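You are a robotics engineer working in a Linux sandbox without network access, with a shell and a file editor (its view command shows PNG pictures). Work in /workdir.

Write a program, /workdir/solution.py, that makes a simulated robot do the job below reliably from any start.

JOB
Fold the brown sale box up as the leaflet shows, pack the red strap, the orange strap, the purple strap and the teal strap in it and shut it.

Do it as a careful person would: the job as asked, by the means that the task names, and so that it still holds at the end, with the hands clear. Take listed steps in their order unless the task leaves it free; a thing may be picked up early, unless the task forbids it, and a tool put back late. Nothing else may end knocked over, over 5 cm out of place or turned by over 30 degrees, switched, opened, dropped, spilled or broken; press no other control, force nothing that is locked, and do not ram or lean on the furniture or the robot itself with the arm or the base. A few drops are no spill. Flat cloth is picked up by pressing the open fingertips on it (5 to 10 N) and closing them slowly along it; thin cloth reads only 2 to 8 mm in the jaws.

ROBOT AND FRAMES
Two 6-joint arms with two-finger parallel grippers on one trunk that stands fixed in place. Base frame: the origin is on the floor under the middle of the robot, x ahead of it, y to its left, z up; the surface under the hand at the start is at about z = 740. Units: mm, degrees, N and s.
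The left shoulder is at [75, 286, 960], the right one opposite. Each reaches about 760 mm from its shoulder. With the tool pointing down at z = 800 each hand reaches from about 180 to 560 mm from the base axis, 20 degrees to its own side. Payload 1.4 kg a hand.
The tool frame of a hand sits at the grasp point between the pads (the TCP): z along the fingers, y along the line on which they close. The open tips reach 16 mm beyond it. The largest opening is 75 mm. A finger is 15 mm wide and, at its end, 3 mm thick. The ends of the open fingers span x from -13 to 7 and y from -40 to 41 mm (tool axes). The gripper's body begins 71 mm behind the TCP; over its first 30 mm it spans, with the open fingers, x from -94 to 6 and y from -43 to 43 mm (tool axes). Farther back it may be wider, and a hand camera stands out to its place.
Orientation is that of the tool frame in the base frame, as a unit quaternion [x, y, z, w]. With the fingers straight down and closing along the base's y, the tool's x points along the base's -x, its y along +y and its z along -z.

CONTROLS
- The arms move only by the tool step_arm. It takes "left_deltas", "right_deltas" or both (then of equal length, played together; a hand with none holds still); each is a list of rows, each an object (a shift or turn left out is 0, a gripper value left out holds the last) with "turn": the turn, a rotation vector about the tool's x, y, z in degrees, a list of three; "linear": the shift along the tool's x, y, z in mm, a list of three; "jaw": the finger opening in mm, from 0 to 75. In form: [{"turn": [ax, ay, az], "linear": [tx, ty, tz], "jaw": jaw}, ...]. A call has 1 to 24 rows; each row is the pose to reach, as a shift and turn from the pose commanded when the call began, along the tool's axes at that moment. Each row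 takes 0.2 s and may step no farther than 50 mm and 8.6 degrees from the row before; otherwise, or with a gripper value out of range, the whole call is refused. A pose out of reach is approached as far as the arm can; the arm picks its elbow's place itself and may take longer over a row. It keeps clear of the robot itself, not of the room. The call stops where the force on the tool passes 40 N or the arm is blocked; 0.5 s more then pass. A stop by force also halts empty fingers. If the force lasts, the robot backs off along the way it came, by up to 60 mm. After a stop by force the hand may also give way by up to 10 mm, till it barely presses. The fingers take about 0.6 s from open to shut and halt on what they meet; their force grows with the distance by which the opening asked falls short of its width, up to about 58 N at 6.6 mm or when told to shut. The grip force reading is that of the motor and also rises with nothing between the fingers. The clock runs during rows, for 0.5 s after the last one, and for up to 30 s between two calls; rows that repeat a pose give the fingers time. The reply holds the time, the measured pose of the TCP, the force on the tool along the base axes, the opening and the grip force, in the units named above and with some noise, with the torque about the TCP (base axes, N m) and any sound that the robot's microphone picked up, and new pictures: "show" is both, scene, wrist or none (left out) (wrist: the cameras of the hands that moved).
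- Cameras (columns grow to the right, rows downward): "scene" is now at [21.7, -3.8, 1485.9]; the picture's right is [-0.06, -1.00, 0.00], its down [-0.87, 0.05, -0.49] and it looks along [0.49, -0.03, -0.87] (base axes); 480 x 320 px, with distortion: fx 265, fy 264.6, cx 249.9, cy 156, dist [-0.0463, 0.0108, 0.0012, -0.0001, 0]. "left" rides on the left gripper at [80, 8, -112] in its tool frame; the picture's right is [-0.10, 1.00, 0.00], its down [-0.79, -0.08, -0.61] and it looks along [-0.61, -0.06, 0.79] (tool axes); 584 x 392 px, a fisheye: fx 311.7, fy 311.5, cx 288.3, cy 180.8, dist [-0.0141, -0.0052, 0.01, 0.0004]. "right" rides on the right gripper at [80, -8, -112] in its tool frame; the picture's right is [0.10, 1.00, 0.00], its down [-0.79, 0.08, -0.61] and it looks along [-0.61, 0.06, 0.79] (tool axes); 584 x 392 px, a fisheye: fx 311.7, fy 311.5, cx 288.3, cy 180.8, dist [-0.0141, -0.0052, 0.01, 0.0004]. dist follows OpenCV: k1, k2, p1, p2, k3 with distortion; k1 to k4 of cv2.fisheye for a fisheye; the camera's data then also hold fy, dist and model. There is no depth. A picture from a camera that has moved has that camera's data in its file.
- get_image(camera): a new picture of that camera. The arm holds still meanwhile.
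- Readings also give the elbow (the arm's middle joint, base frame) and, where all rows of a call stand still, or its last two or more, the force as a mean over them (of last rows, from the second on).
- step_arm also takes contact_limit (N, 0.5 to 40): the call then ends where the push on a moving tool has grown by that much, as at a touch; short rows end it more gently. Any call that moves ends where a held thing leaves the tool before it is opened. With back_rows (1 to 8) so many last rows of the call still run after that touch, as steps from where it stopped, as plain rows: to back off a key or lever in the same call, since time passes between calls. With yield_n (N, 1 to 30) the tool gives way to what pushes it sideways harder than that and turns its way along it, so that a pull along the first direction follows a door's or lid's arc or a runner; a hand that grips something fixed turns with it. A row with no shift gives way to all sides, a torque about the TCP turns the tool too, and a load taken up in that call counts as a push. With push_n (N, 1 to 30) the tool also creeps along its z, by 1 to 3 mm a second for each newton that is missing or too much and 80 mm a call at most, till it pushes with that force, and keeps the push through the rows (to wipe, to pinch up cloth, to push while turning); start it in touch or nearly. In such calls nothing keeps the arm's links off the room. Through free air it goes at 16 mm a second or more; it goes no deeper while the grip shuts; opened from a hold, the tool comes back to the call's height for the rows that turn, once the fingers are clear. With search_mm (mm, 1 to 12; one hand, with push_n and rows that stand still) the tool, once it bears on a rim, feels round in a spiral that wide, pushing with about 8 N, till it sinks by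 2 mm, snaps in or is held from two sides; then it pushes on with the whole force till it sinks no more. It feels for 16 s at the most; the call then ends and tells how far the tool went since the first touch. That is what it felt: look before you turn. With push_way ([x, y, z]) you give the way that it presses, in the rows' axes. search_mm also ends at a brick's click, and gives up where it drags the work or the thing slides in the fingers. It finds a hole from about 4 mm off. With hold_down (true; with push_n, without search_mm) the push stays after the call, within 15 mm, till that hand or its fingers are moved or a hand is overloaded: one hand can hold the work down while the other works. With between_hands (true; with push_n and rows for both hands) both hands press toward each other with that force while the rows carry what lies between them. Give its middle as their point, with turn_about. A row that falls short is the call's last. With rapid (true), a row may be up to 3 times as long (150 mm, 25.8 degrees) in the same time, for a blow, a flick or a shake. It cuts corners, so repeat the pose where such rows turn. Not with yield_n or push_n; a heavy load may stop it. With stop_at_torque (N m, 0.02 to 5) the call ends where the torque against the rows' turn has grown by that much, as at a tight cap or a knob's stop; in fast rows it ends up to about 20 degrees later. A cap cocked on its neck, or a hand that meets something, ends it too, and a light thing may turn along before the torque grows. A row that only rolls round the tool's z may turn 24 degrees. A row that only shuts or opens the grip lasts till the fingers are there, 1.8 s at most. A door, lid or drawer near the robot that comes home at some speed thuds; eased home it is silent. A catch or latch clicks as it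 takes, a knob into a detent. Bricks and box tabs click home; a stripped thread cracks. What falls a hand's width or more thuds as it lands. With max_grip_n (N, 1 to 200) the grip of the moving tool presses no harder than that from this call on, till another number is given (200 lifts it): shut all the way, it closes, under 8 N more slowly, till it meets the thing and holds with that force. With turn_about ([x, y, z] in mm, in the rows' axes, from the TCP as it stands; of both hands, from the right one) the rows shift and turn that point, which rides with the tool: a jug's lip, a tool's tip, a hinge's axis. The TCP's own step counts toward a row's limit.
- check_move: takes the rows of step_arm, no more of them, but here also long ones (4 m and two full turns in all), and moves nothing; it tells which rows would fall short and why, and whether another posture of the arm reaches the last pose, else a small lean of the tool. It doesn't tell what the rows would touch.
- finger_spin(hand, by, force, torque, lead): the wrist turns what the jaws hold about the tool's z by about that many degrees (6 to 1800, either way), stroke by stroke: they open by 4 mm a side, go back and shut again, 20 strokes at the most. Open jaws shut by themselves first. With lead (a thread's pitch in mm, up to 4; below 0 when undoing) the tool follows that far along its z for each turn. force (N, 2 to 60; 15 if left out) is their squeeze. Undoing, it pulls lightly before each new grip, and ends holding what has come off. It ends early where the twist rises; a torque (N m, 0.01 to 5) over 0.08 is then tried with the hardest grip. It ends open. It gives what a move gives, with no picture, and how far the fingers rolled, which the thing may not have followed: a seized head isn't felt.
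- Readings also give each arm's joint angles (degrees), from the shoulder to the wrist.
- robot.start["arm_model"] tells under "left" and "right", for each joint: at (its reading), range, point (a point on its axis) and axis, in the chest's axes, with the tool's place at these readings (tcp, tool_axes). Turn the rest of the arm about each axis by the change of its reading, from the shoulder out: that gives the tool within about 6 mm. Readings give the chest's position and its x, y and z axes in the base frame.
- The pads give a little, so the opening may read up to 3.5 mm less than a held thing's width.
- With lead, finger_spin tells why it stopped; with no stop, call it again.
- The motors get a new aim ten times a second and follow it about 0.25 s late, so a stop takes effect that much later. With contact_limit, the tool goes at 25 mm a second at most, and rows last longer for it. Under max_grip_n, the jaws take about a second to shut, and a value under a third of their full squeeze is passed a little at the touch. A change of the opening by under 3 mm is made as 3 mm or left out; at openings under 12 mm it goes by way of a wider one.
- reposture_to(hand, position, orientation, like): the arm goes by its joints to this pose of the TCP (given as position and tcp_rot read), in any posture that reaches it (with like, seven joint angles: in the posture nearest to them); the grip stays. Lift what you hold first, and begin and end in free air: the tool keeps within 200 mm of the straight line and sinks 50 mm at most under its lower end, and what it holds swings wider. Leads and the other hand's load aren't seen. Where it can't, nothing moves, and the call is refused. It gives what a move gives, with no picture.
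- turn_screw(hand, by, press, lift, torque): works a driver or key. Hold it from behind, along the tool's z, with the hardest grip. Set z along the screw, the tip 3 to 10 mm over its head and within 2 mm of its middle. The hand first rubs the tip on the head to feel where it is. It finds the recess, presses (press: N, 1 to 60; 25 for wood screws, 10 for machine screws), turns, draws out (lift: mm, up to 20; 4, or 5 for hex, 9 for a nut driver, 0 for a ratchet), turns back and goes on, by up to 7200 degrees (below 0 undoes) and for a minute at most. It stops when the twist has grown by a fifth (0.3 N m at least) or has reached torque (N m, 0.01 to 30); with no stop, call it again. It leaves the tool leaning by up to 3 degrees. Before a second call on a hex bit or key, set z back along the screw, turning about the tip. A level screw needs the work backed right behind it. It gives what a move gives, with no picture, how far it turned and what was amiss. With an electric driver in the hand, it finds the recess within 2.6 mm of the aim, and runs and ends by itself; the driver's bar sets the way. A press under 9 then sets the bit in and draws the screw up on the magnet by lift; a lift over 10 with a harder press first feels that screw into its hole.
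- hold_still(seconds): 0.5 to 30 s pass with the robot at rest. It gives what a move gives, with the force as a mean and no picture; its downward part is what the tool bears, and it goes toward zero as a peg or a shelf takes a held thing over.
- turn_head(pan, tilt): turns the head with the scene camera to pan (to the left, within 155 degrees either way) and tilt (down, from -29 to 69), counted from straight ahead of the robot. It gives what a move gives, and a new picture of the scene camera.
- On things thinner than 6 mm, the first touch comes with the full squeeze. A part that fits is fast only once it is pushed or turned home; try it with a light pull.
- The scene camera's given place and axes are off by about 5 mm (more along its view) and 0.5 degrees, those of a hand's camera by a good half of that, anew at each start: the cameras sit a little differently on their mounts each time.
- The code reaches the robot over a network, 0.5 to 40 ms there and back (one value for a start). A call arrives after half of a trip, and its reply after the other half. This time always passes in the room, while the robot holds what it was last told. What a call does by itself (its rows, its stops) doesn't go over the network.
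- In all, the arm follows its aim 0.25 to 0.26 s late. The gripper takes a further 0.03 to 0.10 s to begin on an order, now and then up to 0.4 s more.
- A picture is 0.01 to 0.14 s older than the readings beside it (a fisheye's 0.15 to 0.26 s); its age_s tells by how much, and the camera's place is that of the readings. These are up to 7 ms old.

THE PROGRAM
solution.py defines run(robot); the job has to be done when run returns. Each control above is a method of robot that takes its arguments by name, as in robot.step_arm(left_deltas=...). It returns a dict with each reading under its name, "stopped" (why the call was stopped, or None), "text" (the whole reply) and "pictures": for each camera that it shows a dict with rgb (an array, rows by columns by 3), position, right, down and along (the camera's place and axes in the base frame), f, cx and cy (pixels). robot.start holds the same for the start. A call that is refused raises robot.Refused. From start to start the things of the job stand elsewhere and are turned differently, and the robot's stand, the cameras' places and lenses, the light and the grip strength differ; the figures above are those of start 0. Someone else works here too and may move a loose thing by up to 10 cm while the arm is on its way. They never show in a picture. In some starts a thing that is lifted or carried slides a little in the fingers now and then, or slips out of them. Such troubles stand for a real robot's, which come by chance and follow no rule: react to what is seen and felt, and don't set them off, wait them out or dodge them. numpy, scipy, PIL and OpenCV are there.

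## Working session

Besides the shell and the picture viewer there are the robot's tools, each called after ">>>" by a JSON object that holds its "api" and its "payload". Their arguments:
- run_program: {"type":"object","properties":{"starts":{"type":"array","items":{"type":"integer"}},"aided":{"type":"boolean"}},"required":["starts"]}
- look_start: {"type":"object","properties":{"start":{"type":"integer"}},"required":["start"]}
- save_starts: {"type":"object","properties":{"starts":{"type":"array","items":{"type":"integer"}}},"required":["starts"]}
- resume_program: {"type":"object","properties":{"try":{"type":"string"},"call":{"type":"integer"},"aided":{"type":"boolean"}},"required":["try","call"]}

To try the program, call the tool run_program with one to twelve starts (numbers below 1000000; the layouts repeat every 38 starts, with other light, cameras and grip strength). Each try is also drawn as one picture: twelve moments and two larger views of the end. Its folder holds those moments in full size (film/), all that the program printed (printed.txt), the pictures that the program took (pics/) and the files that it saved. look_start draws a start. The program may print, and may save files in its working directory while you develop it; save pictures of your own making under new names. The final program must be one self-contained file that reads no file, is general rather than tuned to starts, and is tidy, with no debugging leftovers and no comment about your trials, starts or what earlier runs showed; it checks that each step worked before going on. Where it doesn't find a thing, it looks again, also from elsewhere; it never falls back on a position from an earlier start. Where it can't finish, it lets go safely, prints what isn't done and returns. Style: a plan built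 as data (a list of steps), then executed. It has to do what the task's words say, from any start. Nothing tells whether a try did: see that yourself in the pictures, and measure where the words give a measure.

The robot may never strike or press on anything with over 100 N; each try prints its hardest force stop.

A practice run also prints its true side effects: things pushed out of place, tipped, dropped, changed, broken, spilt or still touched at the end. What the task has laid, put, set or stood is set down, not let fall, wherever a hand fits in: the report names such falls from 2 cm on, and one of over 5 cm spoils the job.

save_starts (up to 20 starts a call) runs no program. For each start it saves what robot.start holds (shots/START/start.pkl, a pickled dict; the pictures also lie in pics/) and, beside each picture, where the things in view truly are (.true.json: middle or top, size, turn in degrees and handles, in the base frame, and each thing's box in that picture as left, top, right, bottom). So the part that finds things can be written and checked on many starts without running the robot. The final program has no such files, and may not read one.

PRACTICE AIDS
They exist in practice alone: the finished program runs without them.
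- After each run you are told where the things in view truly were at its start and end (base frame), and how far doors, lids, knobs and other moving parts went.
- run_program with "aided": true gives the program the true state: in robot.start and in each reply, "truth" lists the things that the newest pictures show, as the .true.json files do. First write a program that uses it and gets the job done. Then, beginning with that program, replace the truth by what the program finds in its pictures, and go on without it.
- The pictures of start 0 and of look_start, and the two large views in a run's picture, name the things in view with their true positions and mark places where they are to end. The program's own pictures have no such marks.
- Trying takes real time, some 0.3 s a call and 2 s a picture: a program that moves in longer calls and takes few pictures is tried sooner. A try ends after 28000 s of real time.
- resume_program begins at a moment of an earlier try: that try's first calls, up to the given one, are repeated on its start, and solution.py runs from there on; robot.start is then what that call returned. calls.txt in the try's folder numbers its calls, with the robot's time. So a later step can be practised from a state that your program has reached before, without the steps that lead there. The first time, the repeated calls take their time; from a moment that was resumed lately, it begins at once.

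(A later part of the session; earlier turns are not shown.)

```bash
cd /workdir && cat src/d_view.py src/e_world.py
```

```text
# Hue, how far it may be off, least saturation and least brightness, once greys are made neutral.
COLOURS = {'card': (35, 8, .2, .15), 'red': (1, 12, .42, .2), 'orange': (21, 7.5, .5, .35),
           'purple': (263, 20, .3, .2), 'teal': (180, 16, .3, .2)}


class Picture:
    """One camera picture with its lens."""

    def __init__(self, data, hand=None):
        self.data, self.rgb, self.hand = data, np.asarray(data['rgb'], np.float32), hand and hand.name
        axes = np.array([data['right'], data['down'], data['along']], float).T
        self.pose = frame(expm(logm(axes)), data['position'])
        self.own = np.zeros(self.rgb.shape[:2], np.uint8)
        if hand:
            self.q, self.jaw, self.on_tool = hand.q, hand.width, inv(hand.reading) @ self.pose
            finger = vec((7, 0, 16), (7, 3, 16), (-5, 0, 16), (7, 30, -55), (-45, 0, -55), (7, 30, -72), (7, 0, -72))
            body = [(x, y, z) for x in (8, -30) for y in (-60, -30, 0, 30, 60) for z in (-63, -120)]
            for part in [body] + [(finger + Y * self.jaw / 2) * (1, side, 1) for side in (-1, 1)]:
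                pixels = self.project(apply(inv(self.on_tool), part)).astype(np.int32)
                cv2.fillConvexPoly(self.own, cv2.convexHull(pixels), 1)
            self.own = cv2.dilate(self.own, np.ones((9, 9)))
        smooth = cv2.GaussianBlur(self.rgb, (0, 0), .7)
        self.light = smooth.mean(2)
        self.brown = (smooth[..., 0] - smooth[..., 2]) / (self.light + 10)
        grey = (np.ptp(smooth, axis=2) < .3 * smooth.max(2)) & (self.light > .3 * np.percentile(self.light, 95))
        self.hsv = cv2.cvtColor(smooth / np.median(smooth[grey], 0), cv2.COLOR_RGB2HSV)

    def mask(self, colour):
        hue, within, saturation, value = COLOURS[colour]
        return np.float32((np.abs(wrap(self.hsv[..., 0] - hue)) < within) & (self.hsv[..., 1] > saturation)
                          & (self.hsv[..., 2] > value))

    def project(self, P):
        """Pixels of points given in the camera's own axes."""
        c, k = self.data, self.data['dist']
        x, y, z = np.moveaxis(P, -1, 0)
        if c['model'] == 'fisheye':
            r = np.hypot(x, y) + 1e-9
            t = np.arctan2(r, z)
            scale = t * np.polyval([k[3], k[2], k[1], k[0], 1], t * t) / r
            u, v = x * scale, y * scale
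        else:
            a, b = x / np.maximum(z, 1), y / np.maximum(z, 1)
            r2 = np.minimum(a * a + b * b, 2.5)
            scale = np.polyval([k[4], k[1], k[0], 1], r2)
            u = a * scale + 2 * k[2] * a * b + k[3] * (r2 + 2 * a * a)
            v = b * scale + k[2] * (r2 + 2 * b * b) + 2 * k[3] * a * b
        return np.stack([c['cx'] + c['f'] * u, c['cy'] + c['fy'] * v], -1)

    def sample(self, layer, uv, outside=np.nan):
        return map_coordinates(layer, [uv[..., 1], uv[..., 0]], order=1, cval=outside)

    def finger_end(self, guess):
        """Pixel of the dark fingertip that stands out upward near the guess, or None."""
        u, v = np.round(guess).astype(int)
        patch = self.rgb[v - 22:v + 34, u - 30:u + 31].mean(2)
        dark, clear = np.percentile(patch[-8:], 10), np.median(patch[:8])
        if clear < 1.5 * dark:
            return None
        _, labels = cv2.connectedComponents((patch < .65 * dark + .35 * clear).astype(np.uint8))
        finger = labels == labels[-3, patch[-3].argmin()]
        top = np.flatnonzero(finger.any(1))[0]
        if not 4 < top < 44:
            return None
        middle = int(np.flatnonzero(finger[top + 2]).mean())
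        if not 8 < middle < 52:
            return None
        end = patch[top - 4:top + 7, middle - 8:middle + 9]
        dark, clear = np.sort(end[-2:].ravel())[:4].mean(), np.median(end[:2])
        cover = np.clip(1.4 * (clear - end) / (clear - dark) - .2, 0, 1)
        row = np.interp(3, np.maximum.accumulate(cover.sum(1)), np.arange(11))
        band = cover[int(row) + 1:int(row) + 4].sum(0)
        if not 9 < band.sum() < 27:
            return None
        return vec(u - 38 + middle + band @ np.arange(17) / band.sum(), v - 26 + top + row)

    def card_edges(self, pixels, normals, reach):
        """Looks along each normal for the step from card to background.  Returns how far off it
        lies, where one was found, and where neither the frame nor a gripper is in the way."""
        far = np.ceil(reach.max(initial=3))
        steps = np.arange(-far - 4, far + 4.1, .5)
        lines = pixels[:, None] + normals[:, None] * steps[:, None]
        brown, light = self.sample(self.brown, lines), self.sample(self.light, lines)
        drop = brown[:, 4:-12] - brown[:, 12:-4]
        usable = (light[:, 16:] > .5 * light[:, :-16]) & np.isfinite(drop) & (np.abs(steps[8:-8]) <= reach[:, None])
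        drop = np.where(usable, drop, -1)
        rows, best = np.arange(len(pixels)), (drop - .002 * np.abs(steps[8:-8])).argmax(1)
        edge = brown[rows[:, None], best[:, None] + np.arange(17)]
        inside, outside = edge[:, :3].mean(1), edge[:, -3:].mean(1)
        part = np.clip((edge[:, 2:-2] - outside[:, None]) / (inside - outside + 1e-9)[:, None], 0, 1).sum(1)
        miss = steps[best + 2] + .5 * (part - .5)
        free = self.sample(self.own, pixels, 1) == 0
        found = free & (drop[rows, best] > .2) & (inside - outside > .2) & np.isfinite(miss)
        card = np.median(light[rows, best][found]) if found.any() else 100
        middle = len(steps) // 2
        return miss, found, found | free & (light[:, middle - 8:middle + 9].min(1) > .55 * card)


    def edge_strength(self, pixels, normals, bare):
        """From 0 to 1, how clearly an edge of card shows at each pixel: by colour against the bare
        background, by shade against other card.  NaN where the frame or a gripper is in the way."""
        lines = pixels[:, None] + normals[:, None] * vec(-3.5, -1.5, 1.5, 3.5)[:, None]
        brown, light = self.sample(self.brown, lines), np.log(self.sample(self.light, lines) + 5)
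        colour, shade = brown[:, :2] - brown[:, :1:-1], np.abs(light[:, :2] - light[:, :1:-1])
        strength = np.clip(np.where(bare[:, None], colour / .3, shade / .25), 0, 1).mean(1)
        hidden = (self.sample(self.own, pixels, 1) > 0) | ((self.sample(self.hsv[..., 2], lines) < .45) & (brown < .3)).any(1)
        return np.where(hidden, np.nan, strength)

CELL = 3.
GRID = np.stack(np.meshgrid(np.arange(100, 860, CELL), np.arange(-620, 620, CELL), [0], indexing='ij'), -1)[:, :, 0]
STRAP_RADIUS, STRAP_HEIGHT = 25., 20.


class World:
    """What is known of the box and of the robot's own errors, as one Kalman filter."""
    BOX, SCENE = slice(0, 3), slice(27, 33)
    OFFSET = {'left': slice(3, 9), 'right': slice(9, 15)}
    REST = {'left': slice(15, 21), 'right': slice(21, 27)}
    CREASE = {name: 32 + k for k, name in enumerate(NAMES) if k}
    REST_SPREAD = vec(1.2, 1.2, 1.2, .004, .004, .004)
    SURE = np.radians(3)

    def __init__(self, start):
        self.chain = {hand: Chain(start, hand) for hand in HANDS}
        self.mount = {hand: np.zeros(6) for hand in HANDS}
        self.seen_at = {hand: np.zeros(6) for hand in HANDS}
        self.x, self.mirror = np.zeros(32 + len(NAMES)), 1
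        offsets = np.radians([1, 1, 1.5, 2.5, 2, 2])
        self.P = np.diag(np.r_[30, 30, .1, offsets, offsets, self.REST_SPREAD, self.REST_SPREAD,
                               5, 5, 8, .01, .01, .01, [.003] * (len(NAMES) - 1)] ** 2)

    def box(self, x=None):
        """The box frame; mirrored if the lid lies to the robot's right, so that +x always points away."""
        x = self.x if x is None else x
        return TABLE @ frame(expm(Z * x[2]) * (1, self.mirror, 1), (x[0], x[1], 0))

    def angles(self, x=None):
        x = self.x if x is None else x
        return {name: np.degrees(x[i]) for name, i in self.CREASE.items()}

    def tool(self, hand, q, x=None):
        """True pose of the tool at joint readings q."""
        x = self.x if x is None else x
        return nudge(self.chain[hand].forward(q + x[self.OFFSET[hand]])[0], x[self.REST[hand]])

    def joints(self, hand, T, q=None):
        """Joint readings that truly put the tool at T, and the room left to the limits."""
        offset = self.x[self.OFFSET[hand]]
        q, room = self.chain[hand].solve(nudge(T, -self.x[self.REST[hand]]), None if q is None else q + offset, offset)
        return q - offset, room

    def loosen(self, shift=3., turn=1.5):
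        self.P[self.BOX, self.BOX] += np.diag(vec(shift, shift, np.radians(turn)) ** 2)

    def expect(self, name, angle, spread):
        i = self.CREASE[name]
        self.P[i], self.P[:, i] = 0, 0
        self.x[i], self.P[i, i] = np.radians(angle), np.radians(spread) ** 2

    def camera(self, view, x=None):
        """True pose of a view's camera, the point about which its errors turn it, and how it
        moves with the filter's state."""
        x = self.x if x is None else x
        follows = np.zeros((6, len(x)))
        if view.hand is None:
            follows[:, self.SCENE] = np.eye(6)
            pose = nudge(view.pose, x[self.SCENE])
            return pose, pose[:3, 3], follows
        follows[:, self.OFFSET[view.hand]] = self.chain[view.hand].forward(view.q + x[self.OFFSET[view.hand]])[1]
        follows[:, self.REST[view.hand]] = np.eye(6)
        T = self.tool(view.hand, view.q, x)
        return T @ nudge(view.on_tool, self.mount[view.hand]), T[:3, 3], follows

    def calibrate_mount(self, views):
        """Places a hand's camera on its tool by where the open fingertips show in its pictures."""
        ends = [vec(6.3, side * (views[0].jaw / 2 + 1.7), 15) for side in (-1, 1)]
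        pixels = lambda d: views[0].project(apply(inv(nudge(views[0].on_tool, np.r_[d, 0, 0, 0])), ends))
        found = [[p for p in (view.finger_end(guess) for view in views) if p is not None] for guess in pixels([0] * 3)]
        if all(found):
            found, d = np.array([np.median(f, 0) for f in found]), np.zeros(3)
            for _ in range(3):
                J = np.array([(pixels(d + step) - pixels(d)).ravel() for step in np.eye(3)]).T
                d += np.linalg.solve(J.T @ J + .02 * np.eye(3), J.T @ (found - pixels(d)).ravel() - .02 * d)
            self.mount[views[0].hand][:3] = d

    def unsure(self):
        return [name for name, i in self.CREASE.items() if self.P[i, i] > self.SURE ** 2]

    def marks(self, x=None, which=slice(None)):
        """Places, outward ways and panel normals of the outline marks, in the box frame."""
        panels = placed(self.angles(x))
        T = np.array([panels[name] for name in NAMES])[MARK_PANEL[which]]
        turned = lambda v: np.einsum('nij,nj->ni', T[:, :3, :3], v[which])
        return turned(MARKS) + T[:, :3, 3], turned(MARK_OUT), T[:, :3, 2]

    def outline(self, view, x, names):
        """The marks of these panels that stand out from what is behind them: numbers, places, pixels,
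        outward normals in the picture, and whether it is the bare background that is behind them."""
        marks = np.flatnonzero(np.isin(MARK_PANEL, [NAMES.index(name) for name in names]))
        to_camera = inv(self.camera(view, x)[0]) @ self.box(x)
        eye, (P, out, up) = inv(to_camera)[:3, 3], self.marks(x, marks)
        across = unit(np.cross(np.cross(up, out), P - eye))
        across *= np.sign((across * out).sum(1))[:, None]
        P += up * (CARD / 2 * np.sign((across * up).sum(1)))[:, None]
        step = across * np.linalg.norm(P - eye, axis=1)[:, None]
        behind = first_hit(placed(self.angles(x)), eye, np.r_[P + .004 * step, P + .02 * step]).reshape(2, -1).min(0)
        pixels = view.project(apply(to_camera, P))
        normals = unit(view.project(apply(to_camera, P + across)) - pixels)
        return [a[behind > 1.025] for a in (marks, apply(self.box(x), P), pixels, normals, np.isinf(behind))]

    def slopes(self, view, x, P, marks, normals):
        """How the marks move along their normals in the picture with the filter's state."""
        camera, centre, follows = self.camera(view, x)
        pixels = lambda P: (view.project(apply(inv(camera), P)) * normals).sum(1)
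        now = pixels(P)
        g = np.array([(pixels(P + .1 * axis) - now) / .1 for axis in np.eye(3)]).T
        box, panels = self.box(x), placed(self.angles(x))
        J = -np.c_[g, np.cross(P - centre, g)] @ follows
        J[:, :2], J[:, 2] = g[:, :2], np.cross(P - box[:3, 3], g)[:, 2]
        for name, i in self.CREASE.items():
            _, crease, way, _ = PANELS[name]
            T = box @ panels[name]
            moves = np.isin(MARK_PANEL[marks], [NAMES.index(n) for n in family(name)])
            axis = self.mirror * T[:3, :3] @ np.cross(way, Z)
            J[:, i] = moves * (np.cross(P - apply(T, (*crease, CARD / 2)), g) @ axis)
        return J

    def age(self, hand, q):
        """The part of an arm's error that the joint offsets leave over fades as the arm moves."""
        keep, i = np.exp(-np.linalg.norm(q - self.seen_at[hand]) / .5), self.REST[hand]
        self.x[i] *= keep
        self.P[i] *= keep
        self.P[:, i] *= keep
        self.P[i, i] += (1 - keep ** 2) * np.diag(self.REST_SPREAD ** 2)
        self.seen_at[hand] = q

    def fit(self, view, x):
        """Best state for this view, searched from x; its covariance; the share of the outline that
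        shows where it should.  Panels on unsure creases are left out."""
        known, names = np.linalg.inv(self.P), set(NAMES).difference(*map(family, self.unsure()))
        for most in (36, 24, 14, 8, 5, 3, 3):
            *found, bare = self.outline(view, x, names)
            marks, P, pixels, normals = (a[bare] for a in found)
            if not len(marks):
                return x, self.P, 0
            J = self.slopes(view, x, P, marks, normals)
            reach = np.clip(2 + 3 * np.sqrt(np.einsum('ij,jk,ik->i', J, self.P, J)), 3, most)
            miss, found, in_view = view.card_edges(pixels, normals, reach)
            J, miss, reach, step = J[found], miss[found], reach[found], np.zeros(len(x))
            for tight in (1.5, 2.5, 4, 5):
                weight = 1 / (1 + ((miss - J @ step) / np.maximum(.8, reach / tight)) ** 2)
                weight /= np.maximum(1, reach / 4) ** 2
                spread = np.linalg.inv(known + J.T @ (J * weight[:, None]))
                step = spread @ (J.T @ (weight * miss) - known @ (x - self.x))
            x = x + step
        return x, (spread + spread.T) / 2, (np.abs(miss - J @ step) < 1.5).sum() / max(in_view.sum(), 30)

    def search_crease(self, view, x, name):
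        """The angle at which the edges of a panel, and of those on it, show best; None if none stands out."""
        i, x = self.CREASE[name], x.copy()
        names = set(family(name)).difference(*[family(n) for n in self.unsure() if n in family(name)[1:]])
        expected, spread = np.degrees(self.x[i]), np.degrees(np.sqrt(self.P[i, i]))
        angles, scores = np.arange(max(expected - 2.5 * spread, -35), expected + 2.5 * spread, 1.5), []
        for angle in angles:
            x[i] = np.radians(angle)
            strength = view.edge_strength(*self.outline(view, x, names)[2:])
            scores.append(np.nansum(strength - .35) - .5 * ((angle - expected) / spread) ** 2)
        return angles[np.argmax(scores)] if max(scores) > 3 else None

    def update(self, view):
        """Takes a view in, if the box shows in it about where it should."""
        if view.hand:
            self.age(view.hand, view.q)
        x, spread, share = self.fit(view, self.x)
        unsure = self.unsure()
        if share > .5 and unsure:
            for name in unsure:
                angle = None if name in sum((family(n)[1:] for n in self.unsure()), []) else self.search_crease(view, x, name)
                if angle is not None:
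                    self.expect(name, angle, 2)
                    x[self.CREASE[name]] = np.radians(angle)
            x, spread, share = self.fit(view, x)
        if share > .5:
            self.x, self.P = x, spread
        return share > .5

    def from_above(self, view, layer, level=0):
        """A layer of the view as it would lie on the GRID at this height over the table."""
        points = apply(inv(self.camera(view)[0]) @ TABLE, GRID + level * Z)
        return view.sample(layer, view.project(points), 0) * (points[..., 2] > 0)

    def search_box(self, view, turns):
        """Puts the box where its shape, turned by one of these angles, covers the most card in the view."""
        card, half = np.float32(self.from_above(view, view.mask('card')) - .4), 130
        around = np.stack(np.meshgrid(*[CELL * np.arange(-half, half + 1)] * 2, [0], indexing='ij'), -1).reshape(-1, 3)
        eye = apply(inv(self.box()), self.camera(view)[0][:3, 3])
        shape = np.isfinite(first_hit(placed(self.angles()), eye, around * (1, self.mirror, 1)))
        shape = np.float32(shape.reshape(2 * half + 1, -1))
        shape = 2 * shape - cv2.dilate(shape, np.ones((15, 15)))
        turned = lambda turn: cv2.warpAffine(shape, cv2.getRotationMatrix2D((half, half), turn, 1), shape.shape)
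        scores = np.array([cv2.filter2D(card, -1, turned(turn), borderType=cv2.BORDER_CONSTANT) for turn in turns])
        k, row, column = np.unravel_index(scores.argmax(), scores.shape)
        yaw = wrap(turns[k])
        if abs(yaw) > 90:
            yaw, self.mirror = wrap(yaw + 180), -self.mirror
        self.x[self.BOX] = *GRID[row, column, :2], np.radians(yaw)
        self.loosen(8, 3)

    def find_strap(self, view, colour):
        """Middle of the coiled strap of this colour on the table, or None."""
        mask = np.float32(self.from_above(view, view.mask(colour), STRAP_HEIGHT / 2) > .5)
        radius = CELL * np.hypot(*np.mgrid[-16:17, -16:17])
        disc, ring = radius < STRAP_RADIUS, (radius > STRAP_RADIUS + 14) & (radius < STRAP_RADIUS + 23)
        score = cv2.filter2D(mask, -1, disc / disc.sum() - 2 * ring / ring.sum())
        if score.max() < .55:
            return None
        best = GRID[np.unravel_index(score.argmax(), score.shape)]
        cells = GRID[(mask > 0) & (np.linalg.norm(GRID - best, axis=2) < STRAP_RADIUS + 14)]
        moments = cv2.moments(cv2.convexHull(np.float32(cells[:, :2])))
        return vec(moments['m10'], moments['m01'], 0) / moments['m00']

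    def bare_table(self, view):
        """The x of the table's front edge, and for each cell the distance to anything but bare table."""
        saturation, value = (self.from_above(view, view.hsv[..., k]) for k in (1, 2))
        grey = (saturation < .12) & (value > .1)
        shade = np.log(np.where(grey, value, np.nan))[:, np.abs(GRID[0, :, 1]) < 380]
        step = np.abs(np.nan_to_num(shade[4:] - shade[:-4]))
        seen = np.isfinite(shade[4:] - shade[:-4]).sum(1)
        lines = GRID[4:, 0, 0][((step > .06).sum(1) > .6 * np.maximum(seen, 60)) & (GRID[4:, 0, 0] < self.x[0] - SIDE)]
        edge = lines.max(initial=GRID[0, 0, 0])
        usual = np.median(value[grey & (GRID[..., 0] > edge) & (np.linalg.norm(GRID[..., :2] - self.x[:2], axis=2) < 350)])
        bare = grey & (np.abs(value / usual - 1) < .3)
        return edge, CELL * cv2.distanceTransform(np.uint8(bare), cv2.DIST_L2, 5)
```

```bash
cd /workdir && cat src/f_hand.py src/g_job.py
```

```text
class Aim:
    """Where a fingertip is to be and how the tool is to stand, the opening, and the force with
    which the tip is to press.  finger: -1 or 1 for the tip on that side of the tool's y, 0 for
    the point between the tips.  span: the opening that the jaws will truly have, if it differs."""

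    def __init__(self, tip, R, jaw, finger=0, push=(0, 0, 0), span=None, speed=200):
        self.tip, self.R, self.jaw, self.push, self.speed = vec(*tip), R, np.clip(jaw, 0, 75), vec(*push), speed
        self.point = vec(lowest_corner(R), finger * (self.jaw if span is None else span) / 2, 16)

    def pose(self, within):
        return within @ frame(self.R, self.tip - self.R @ self.point) @ handed(within)


def lowest_corner(R):
    """Tool x of the place on a fingertip's end that meets the table first."""
    return 1.2 - np.clip(35 * R[2, 0], -5.2, 5.2)


class Hand:
    """Moves one arm to true poses: its joint offsets, friction and softness are made up for.
    Aims are in the box frame unless another is named."""
    LAG = np.radians([.22, .9, .55, .55, .48, .42])
    STIFF = vec(80, 80, 80, 10, 10, 10) * 1000

    def __init__(self, robot, world, name):
        self.robot, self.world, self.name, self.chain = robot, world, name, world.chain[name]
        self.other = self.post = self.carries = None
        self.clicks, self.jaw, self.in_step = 0, 75., False
        self.read(robot.start)
        self.forget()

    def read(self, reply):
        get = lambda key: reply[f'{self.name}_{key}']
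        self.reading = frame(Rotation.from_quat(get('tcp_rot')).as_matrix(), get('position'))
        self.q = self.chain.solve(self.reading, np.radians(get('joint angles'))[Chain.JOINTS], np.full(6, -1.))[0]
        self.width, self.force = get('grip_width'), vec(*get('force'))

    def forget(self):
        """Gives up the goal: the arm is to stay where it is."""
        self.goal, self.sent, self.lag, self.load, self.push = self.q, self.q, np.zeros(6), np.zeros(6), np.zeros(3)

    def command_anew(self):
        """Rows count from the last command, which is unknown at the start and after a stop: this sets it."""
        T = self.chain.forward(self.sent)[0]
        try:
            self.read(self.robot.reposture_to(
                hand=self.name, position=T[:3, 3].tolist(), like=np.insert(np.degrees(self.sent), 2, 0).tolist(),
                orientation=Rotation.from_matrix(T[:3, :3]).as_quat().tolist()))
            self.in_step = True
        except self.robot.Refused:
            pass

    def frame(self, within):
        return self.world.box() if within is None else within

    def tip(self, aim, within=None):
        """Where the point of the tool that this aim speaks of is now."""
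        within = self.frame(within)
        return apply(inv(within) @ self.world.tool(self.name, self.q) @ handed(within), aim.point)

    def outward(self, place, within=None):
        """Heading from the shoulder to this place."""
        return bearing(vec(*place) - apply(inv(self.frame(within)), self.chain.points[0]))

    def room(self, aims, within=None):
        """Degrees that the joints have to spare at the worst of these aims."""
        q, least = None, np.inf
        for aim in aims:
            q, room = self.world.joints(self.name, aim.pose(self.frame(within)), q)
            least = min(least, room)
        return least

    def choose(self, options, aims_for, within=None):
        """The first option whose aims the arm reaches with room to spare, else the best one."""
        rooms = []
        for option in options:
            rooms.append(self.room(aims_for(option), within))
            if rooms[-1] > 5:
                break
        if max(rooms) < -3:
            raise Trouble(f'the {self.name} hand does not reach that far')
        return options[int(np.argmax(rooms))]

    def rows(self, aims, within=None, rest=3, exact=True):
        """Joint commands and openings that lead through the aims and rest there for some rows.  The
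        jaws answer sooner than the arm, so they get their orders a row later."""
        within, commands, jaws = self.frame(within), [], [self.jaw]
        goal, lag, load, push = self.goal, self.lag, self.load, self.push
        for aim in aims:
            start, end = self.world.tool(self.name, goal), aim.pose(within)
            point = apply(handed(within), aim.point)
            a, b, turn = apply(start, point), apply(end, point), gap(end, start)[3:]
            first, change = push, within[:3, :3] @ aim.push - push
            count = int(np.ceil(max(1, 5 * np.linalg.norm(b - a) / aim.speed, np.linalg.norm(change) / 8,
                                    np.degrees(np.linalg.norm(turn)) / min(7, aim.speed / 10))))
            for part in np.arange(1, count + 1) / count:
                R, push = expm(turn * part) @ start[:3, :3], first + change * part
                q, room = self.world.joints(self.name, frame(R, a + (b - a) * part - R @ point), goal)
                if exact and room < -8:
                    raise Trouble(f'the {self.name} hand does not reach that far')
                q = np.clip(q, *(self.chain.limits + np.radians([1, -1])).T)
                bend = self.chain.forward(q)[1].T @ np.r_[push, np.cross(R @ point, push)] / self.STIFF
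                goal, load, lag = q, bend, np.clip(lag + 3 * (q + bend - goal - load), -self.LAG, self.LAG)
                commands.append(goal + load + lag)
                jaws.append(aim.jaw)
        self.goal, self.lag, self.load, self.push, self.jaw, self.post = goal, lag, load, push, jaws[-1], None
        rest = max(rest, jaws[-1] != jaws[-2])
        return list(zip(commands + commands[-1:] * rest, jaws + jaws[-1:] * rest))

    def go(self, *aims, within=None, rest=3, **options):
        play({self: self.rows(aims, within, rest)}, **options)

    def travel(self, aim, within=None, rest=3):
        """Up, over the box and down to the aim; the wrist turns the way round that its joints allow."""
        start, end = self.world.tool(self.name, self.goal), aim.pose(self.frame(within))
        a, b = (apply(inv(TABLE) @ T, (lowest_corner(T), 0, 16)) for T in (start, end))
        rows = self.rows([Aim(a, start[:3, :3], self.jaw)], TABLE, 0) if self.push.any() else []
        if np.linalg.norm(gap(end, start) * (1, 1, 0, 60, 60, 60)) > 45:
            line, marks = np.linspace(a, b, 7), apply(inv(TABLE) @ self.world.box(), self.world.marks()[0])
            near = np.linalg.norm(marks[:, None, :2] - line[:, :2], axis=2).min(1) < 110
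            lift = lambda p: np.r_[p[:2], max(p[2], marks[near, 2].max(initial=40) + 30)]
            joints = np.linspace(self.goal, self.world.joints(self.name, end)[0], 7)
            turns = [self.world.tool(self.name, q)[:3, :3] for q in joints]
            ways = zip(np.linspace(lift(a), lift(b), 7), turns, [self.jaw] + 6 * [aim.jaw])
            rows += self.rows([Aim(*way) for way in ways], TABLE, 0, exact=False)
        play({self: rows + self.rows([aim], within, rest)})

    def settle(self, good=1., tries=2):
        """Works off what friction has left of the way to the goal."""
        for _ in range(tries):
            J, short, lag = self.chain.forward(self.q)[1], self.goal - self.q, self.sent - self.q
            if np.linalg.norm(J[:3] @ short) < good:
                break
            way, matters = np.sign(short), np.abs(short) * np.linalg.norm(J[:3], axis=0) > .4
            self.lag = np.where(matters, way * np.maximum(way * lag, .8 * self.LAG), lag - short)
            play({self: [(self.goal + self.lag, self.jaw)] * 3})

    def wait(self, rows, **options):
        play({self: [(self.sent, self.jaw)] * rows}, **options)

    def view(self):
        return Picture(self.robot.get_image(camera=self.name)['pictures'][self.name], self)


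def play(rows, **options):
    """Sends joint commands for one hand or both.  Card that slides out from between the fingers
    stops the rows, and so may a lagging arm; then they are taken up again."""
    first, lagged = next(iter(rows)), False
    while any(rows.values()):
        for hand in (first, first.other):
            if not hand.in_step:
                hand.command_anew()
        deltas, sent, left = {}, {hand: hand.sent for hand in rows}, []
        while len(left) < 24 and any(rows.values()):
            whole = True
            for hand, commands in rows.items():
                q, jaw = commands[0] if commands else (sent[hand], hand.jaw)
                d = gap(hand.chain.forward(q)[0], hand.chain.forward(sent[hand])[0])
                parts = int(max(np.linalg.norm(d[:3]) / 48, np.degrees(np.linalg.norm(d[3:])) / 8.3)) + 1
                sent[hand], whole = sent[hand] + (q - sent[hand]) / parts, whole and parts == 1
                D = inv(hand.chain.forward(hand.sent)[0]) @ hand.chain.forward(sent[hand])[0]
                deltas.setdefault(hand.name + '_deltas', []).append(
                    dict(linear=D[:3, 3].tolist(), turn=np.degrees(logm(D[:3, :3])).tolist(), jaw=float(jaw)))
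            left.append(rows)
            rows = {hand: commands[whole:] for hand, commands in rows.items()}
        reply = first.robot.step_arm(**deltas, **options)
        first.read(reply), first.other.read(reply)
        first.clicks += len(re.findall('click', ''.join(re.findall('heard.*', reply['text']))))
        for hand in rows:
            hand.sent = sent[hand]
        stop = reply['stopped'] or next(iter(re.findall('.*out of reach.*', reply['text'])), None)
        if stop:
            first.in_step = first.other.in_step = False
            lags = 'blocked' in stop and not lagged and all(np.linalg.norm(hand.force) < 15 for hand in rows)
            row, lagged = re.search(r'row (\d+)', stop), lagged or lags
            if not (row and (lags or 'held thing left' in stop)):
                for hand in rows:
                    hand.forget()
                raise Trouble(stop)
            rows = left[min(int(row[1]), len(left)) - 1]
            for hand, commands in rows.items():
                hand.sent = commands[0][0] if commands else hand.sent


LID_END, FRONT_END = 1, -1
STRAPS = ('red', 'orange', 'purple', 'teal')

# Ways to hold the box down: the end whose hand does it, the place, the tool, the opening, the force.
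HOLDS = {'by the front': (FRONT_END, (0, -121, CARD), tool(90, 90, 38), 75, 12),
         'by the lid': (LID_END, (0, 150, CARD), tool(-90, -90, 35), 75, 15),
         'from behind': (LID_END, (0, 28, CARD), tool(-90, -90, 40), 75, 20),
         'by the base': (FRONT_END, (0, -30, CARD), tool(90, 90, 25), 60, 18),
         'by the rim': (FRONT_END, (0, -83.5, 53), tool(90, 90, 48), 75, 13)}


class Job:
    """The two hands and what they know of the table."""

    def __init__(self, robot):
        self.robot, self.world = robot, World(robot.start)
        self.left, self.right = self.hands = [Hand(robot, self.world, name) for name in HANDS]
        self.left.other, self.right.other = self.right, self.left
        self.found, self.edge, self.bare, self.work = False, None, None, None
        self.straps, self.packed = {}, {}

    def hand(self, end):
        return self.left if end * self.world.mirror > 0 else self.right

    def aside(self, hand, x, y):
        side = 1 if hand is self.left else -1
        hand.travel(Aim((x, side * y, 240), tool(-side * 20), 0 if hand.carries else 75), TABLE)

    def park(self, hand):
        if hand.post != 'parked':
            self.aside(hand, 240, 340)
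            hand.post = 'parked'

    def alone(self, hand):
        self.park(hand.other)
        return hand

    def hold(self, how):
        """Has one hand hold the box down; returns the other."""
        end, place, R, jaw, force = HOLDS[how]
        hand, place = self.hand(end), vec(*place)
        if hand.post != how:
            self.alone(hand).travel(Aim(place + 70 * Z, R, jaw))
            self.look(hand)
            hand.go(Aim(place + 6 * Z, R, jaw, speed=100))
            hand.settle(1.5)
            press = Aim(place, R, jaw, push=-force * Z)
            hand.go(Aim(place, R, jaw, speed=30), press, rest=1)
            if abs(hand.tip(press)[2] - place[2]) > 7:
                raise Trouble(f'the hand does not bear on the box {how}')
            hand.post = how
        return hand.other

    def views(self):
        """The table from the head, with the arms out of the way, and then from each hand."""
        for hand in self.hands:
            self.park(hand)
        yield Picture(self.robot.get_image(camera='scene')['pictures']['scene'])
        for hand in self.hands:
            for place in ((300, 340), (400, 280), (380, 100)):
                self.aside(hand, *place)
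                yield hand.view()
            self.park(hand)

    def survey(self):
        """Finds the box, wherever it is now; returns the view that shows it."""
        for view in self.views():
            self.world.loosen()
            if self.found and self.world.update(view):
                return view
            yaw = np.degrees(self.world.x[2])
            self.world.search_box(view, yaw + np.arange(-45, 46, 3) if self.found else np.arange(0, 360, 4))
            if self.world.update(view):
                self.found = True
                return view
        raise Trouble('the box is nowhere to be seen')

    def look(self, hand):
        """Checks the box and its creases in a picture from this hand."""
        view = hand.view()
        for shift, turn in ((3, 1.5), (10, 4)):
            self.world.loosen(shift, turn)
            if self.world.update(view):
                return view
        raise Trouble('the box is not where it was')

    def angle(self, name):
        if name in self.world.unsure():
            raise Trouble(f'the {name} panel does not show')
        return self.world.angles()[name]

    def strap(self, colour):
        """Where a strap was last seen; it is looked for if that is not known."""
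        if colour not in self.straps:
            spots = (self.world.find_strap(view, colour) for view in self.views())
            spot = next((spot for spot in spots if spot is not None), None)
            if spot is None:
                raise Trouble(f'the {colour} strap is nowhere to be seen')
            self.straps[colour] = spot
        return self.straps[colour]

    def nearest(self, spot):
        return self.left if spot[1] > 0 else self.right

    def let_go(self):
        """Takes both hands off the box; a strap stays in its hand."""
        for hand in sorted(self.hands, key=lambda hand: hand.post in HOLDS):
            if not hand.carries and hand.jaw < hand.width + 3:
                hand.jaw = min(hand.width + 15, 75)
                hand.wait(3)
            self.park(hand)
```

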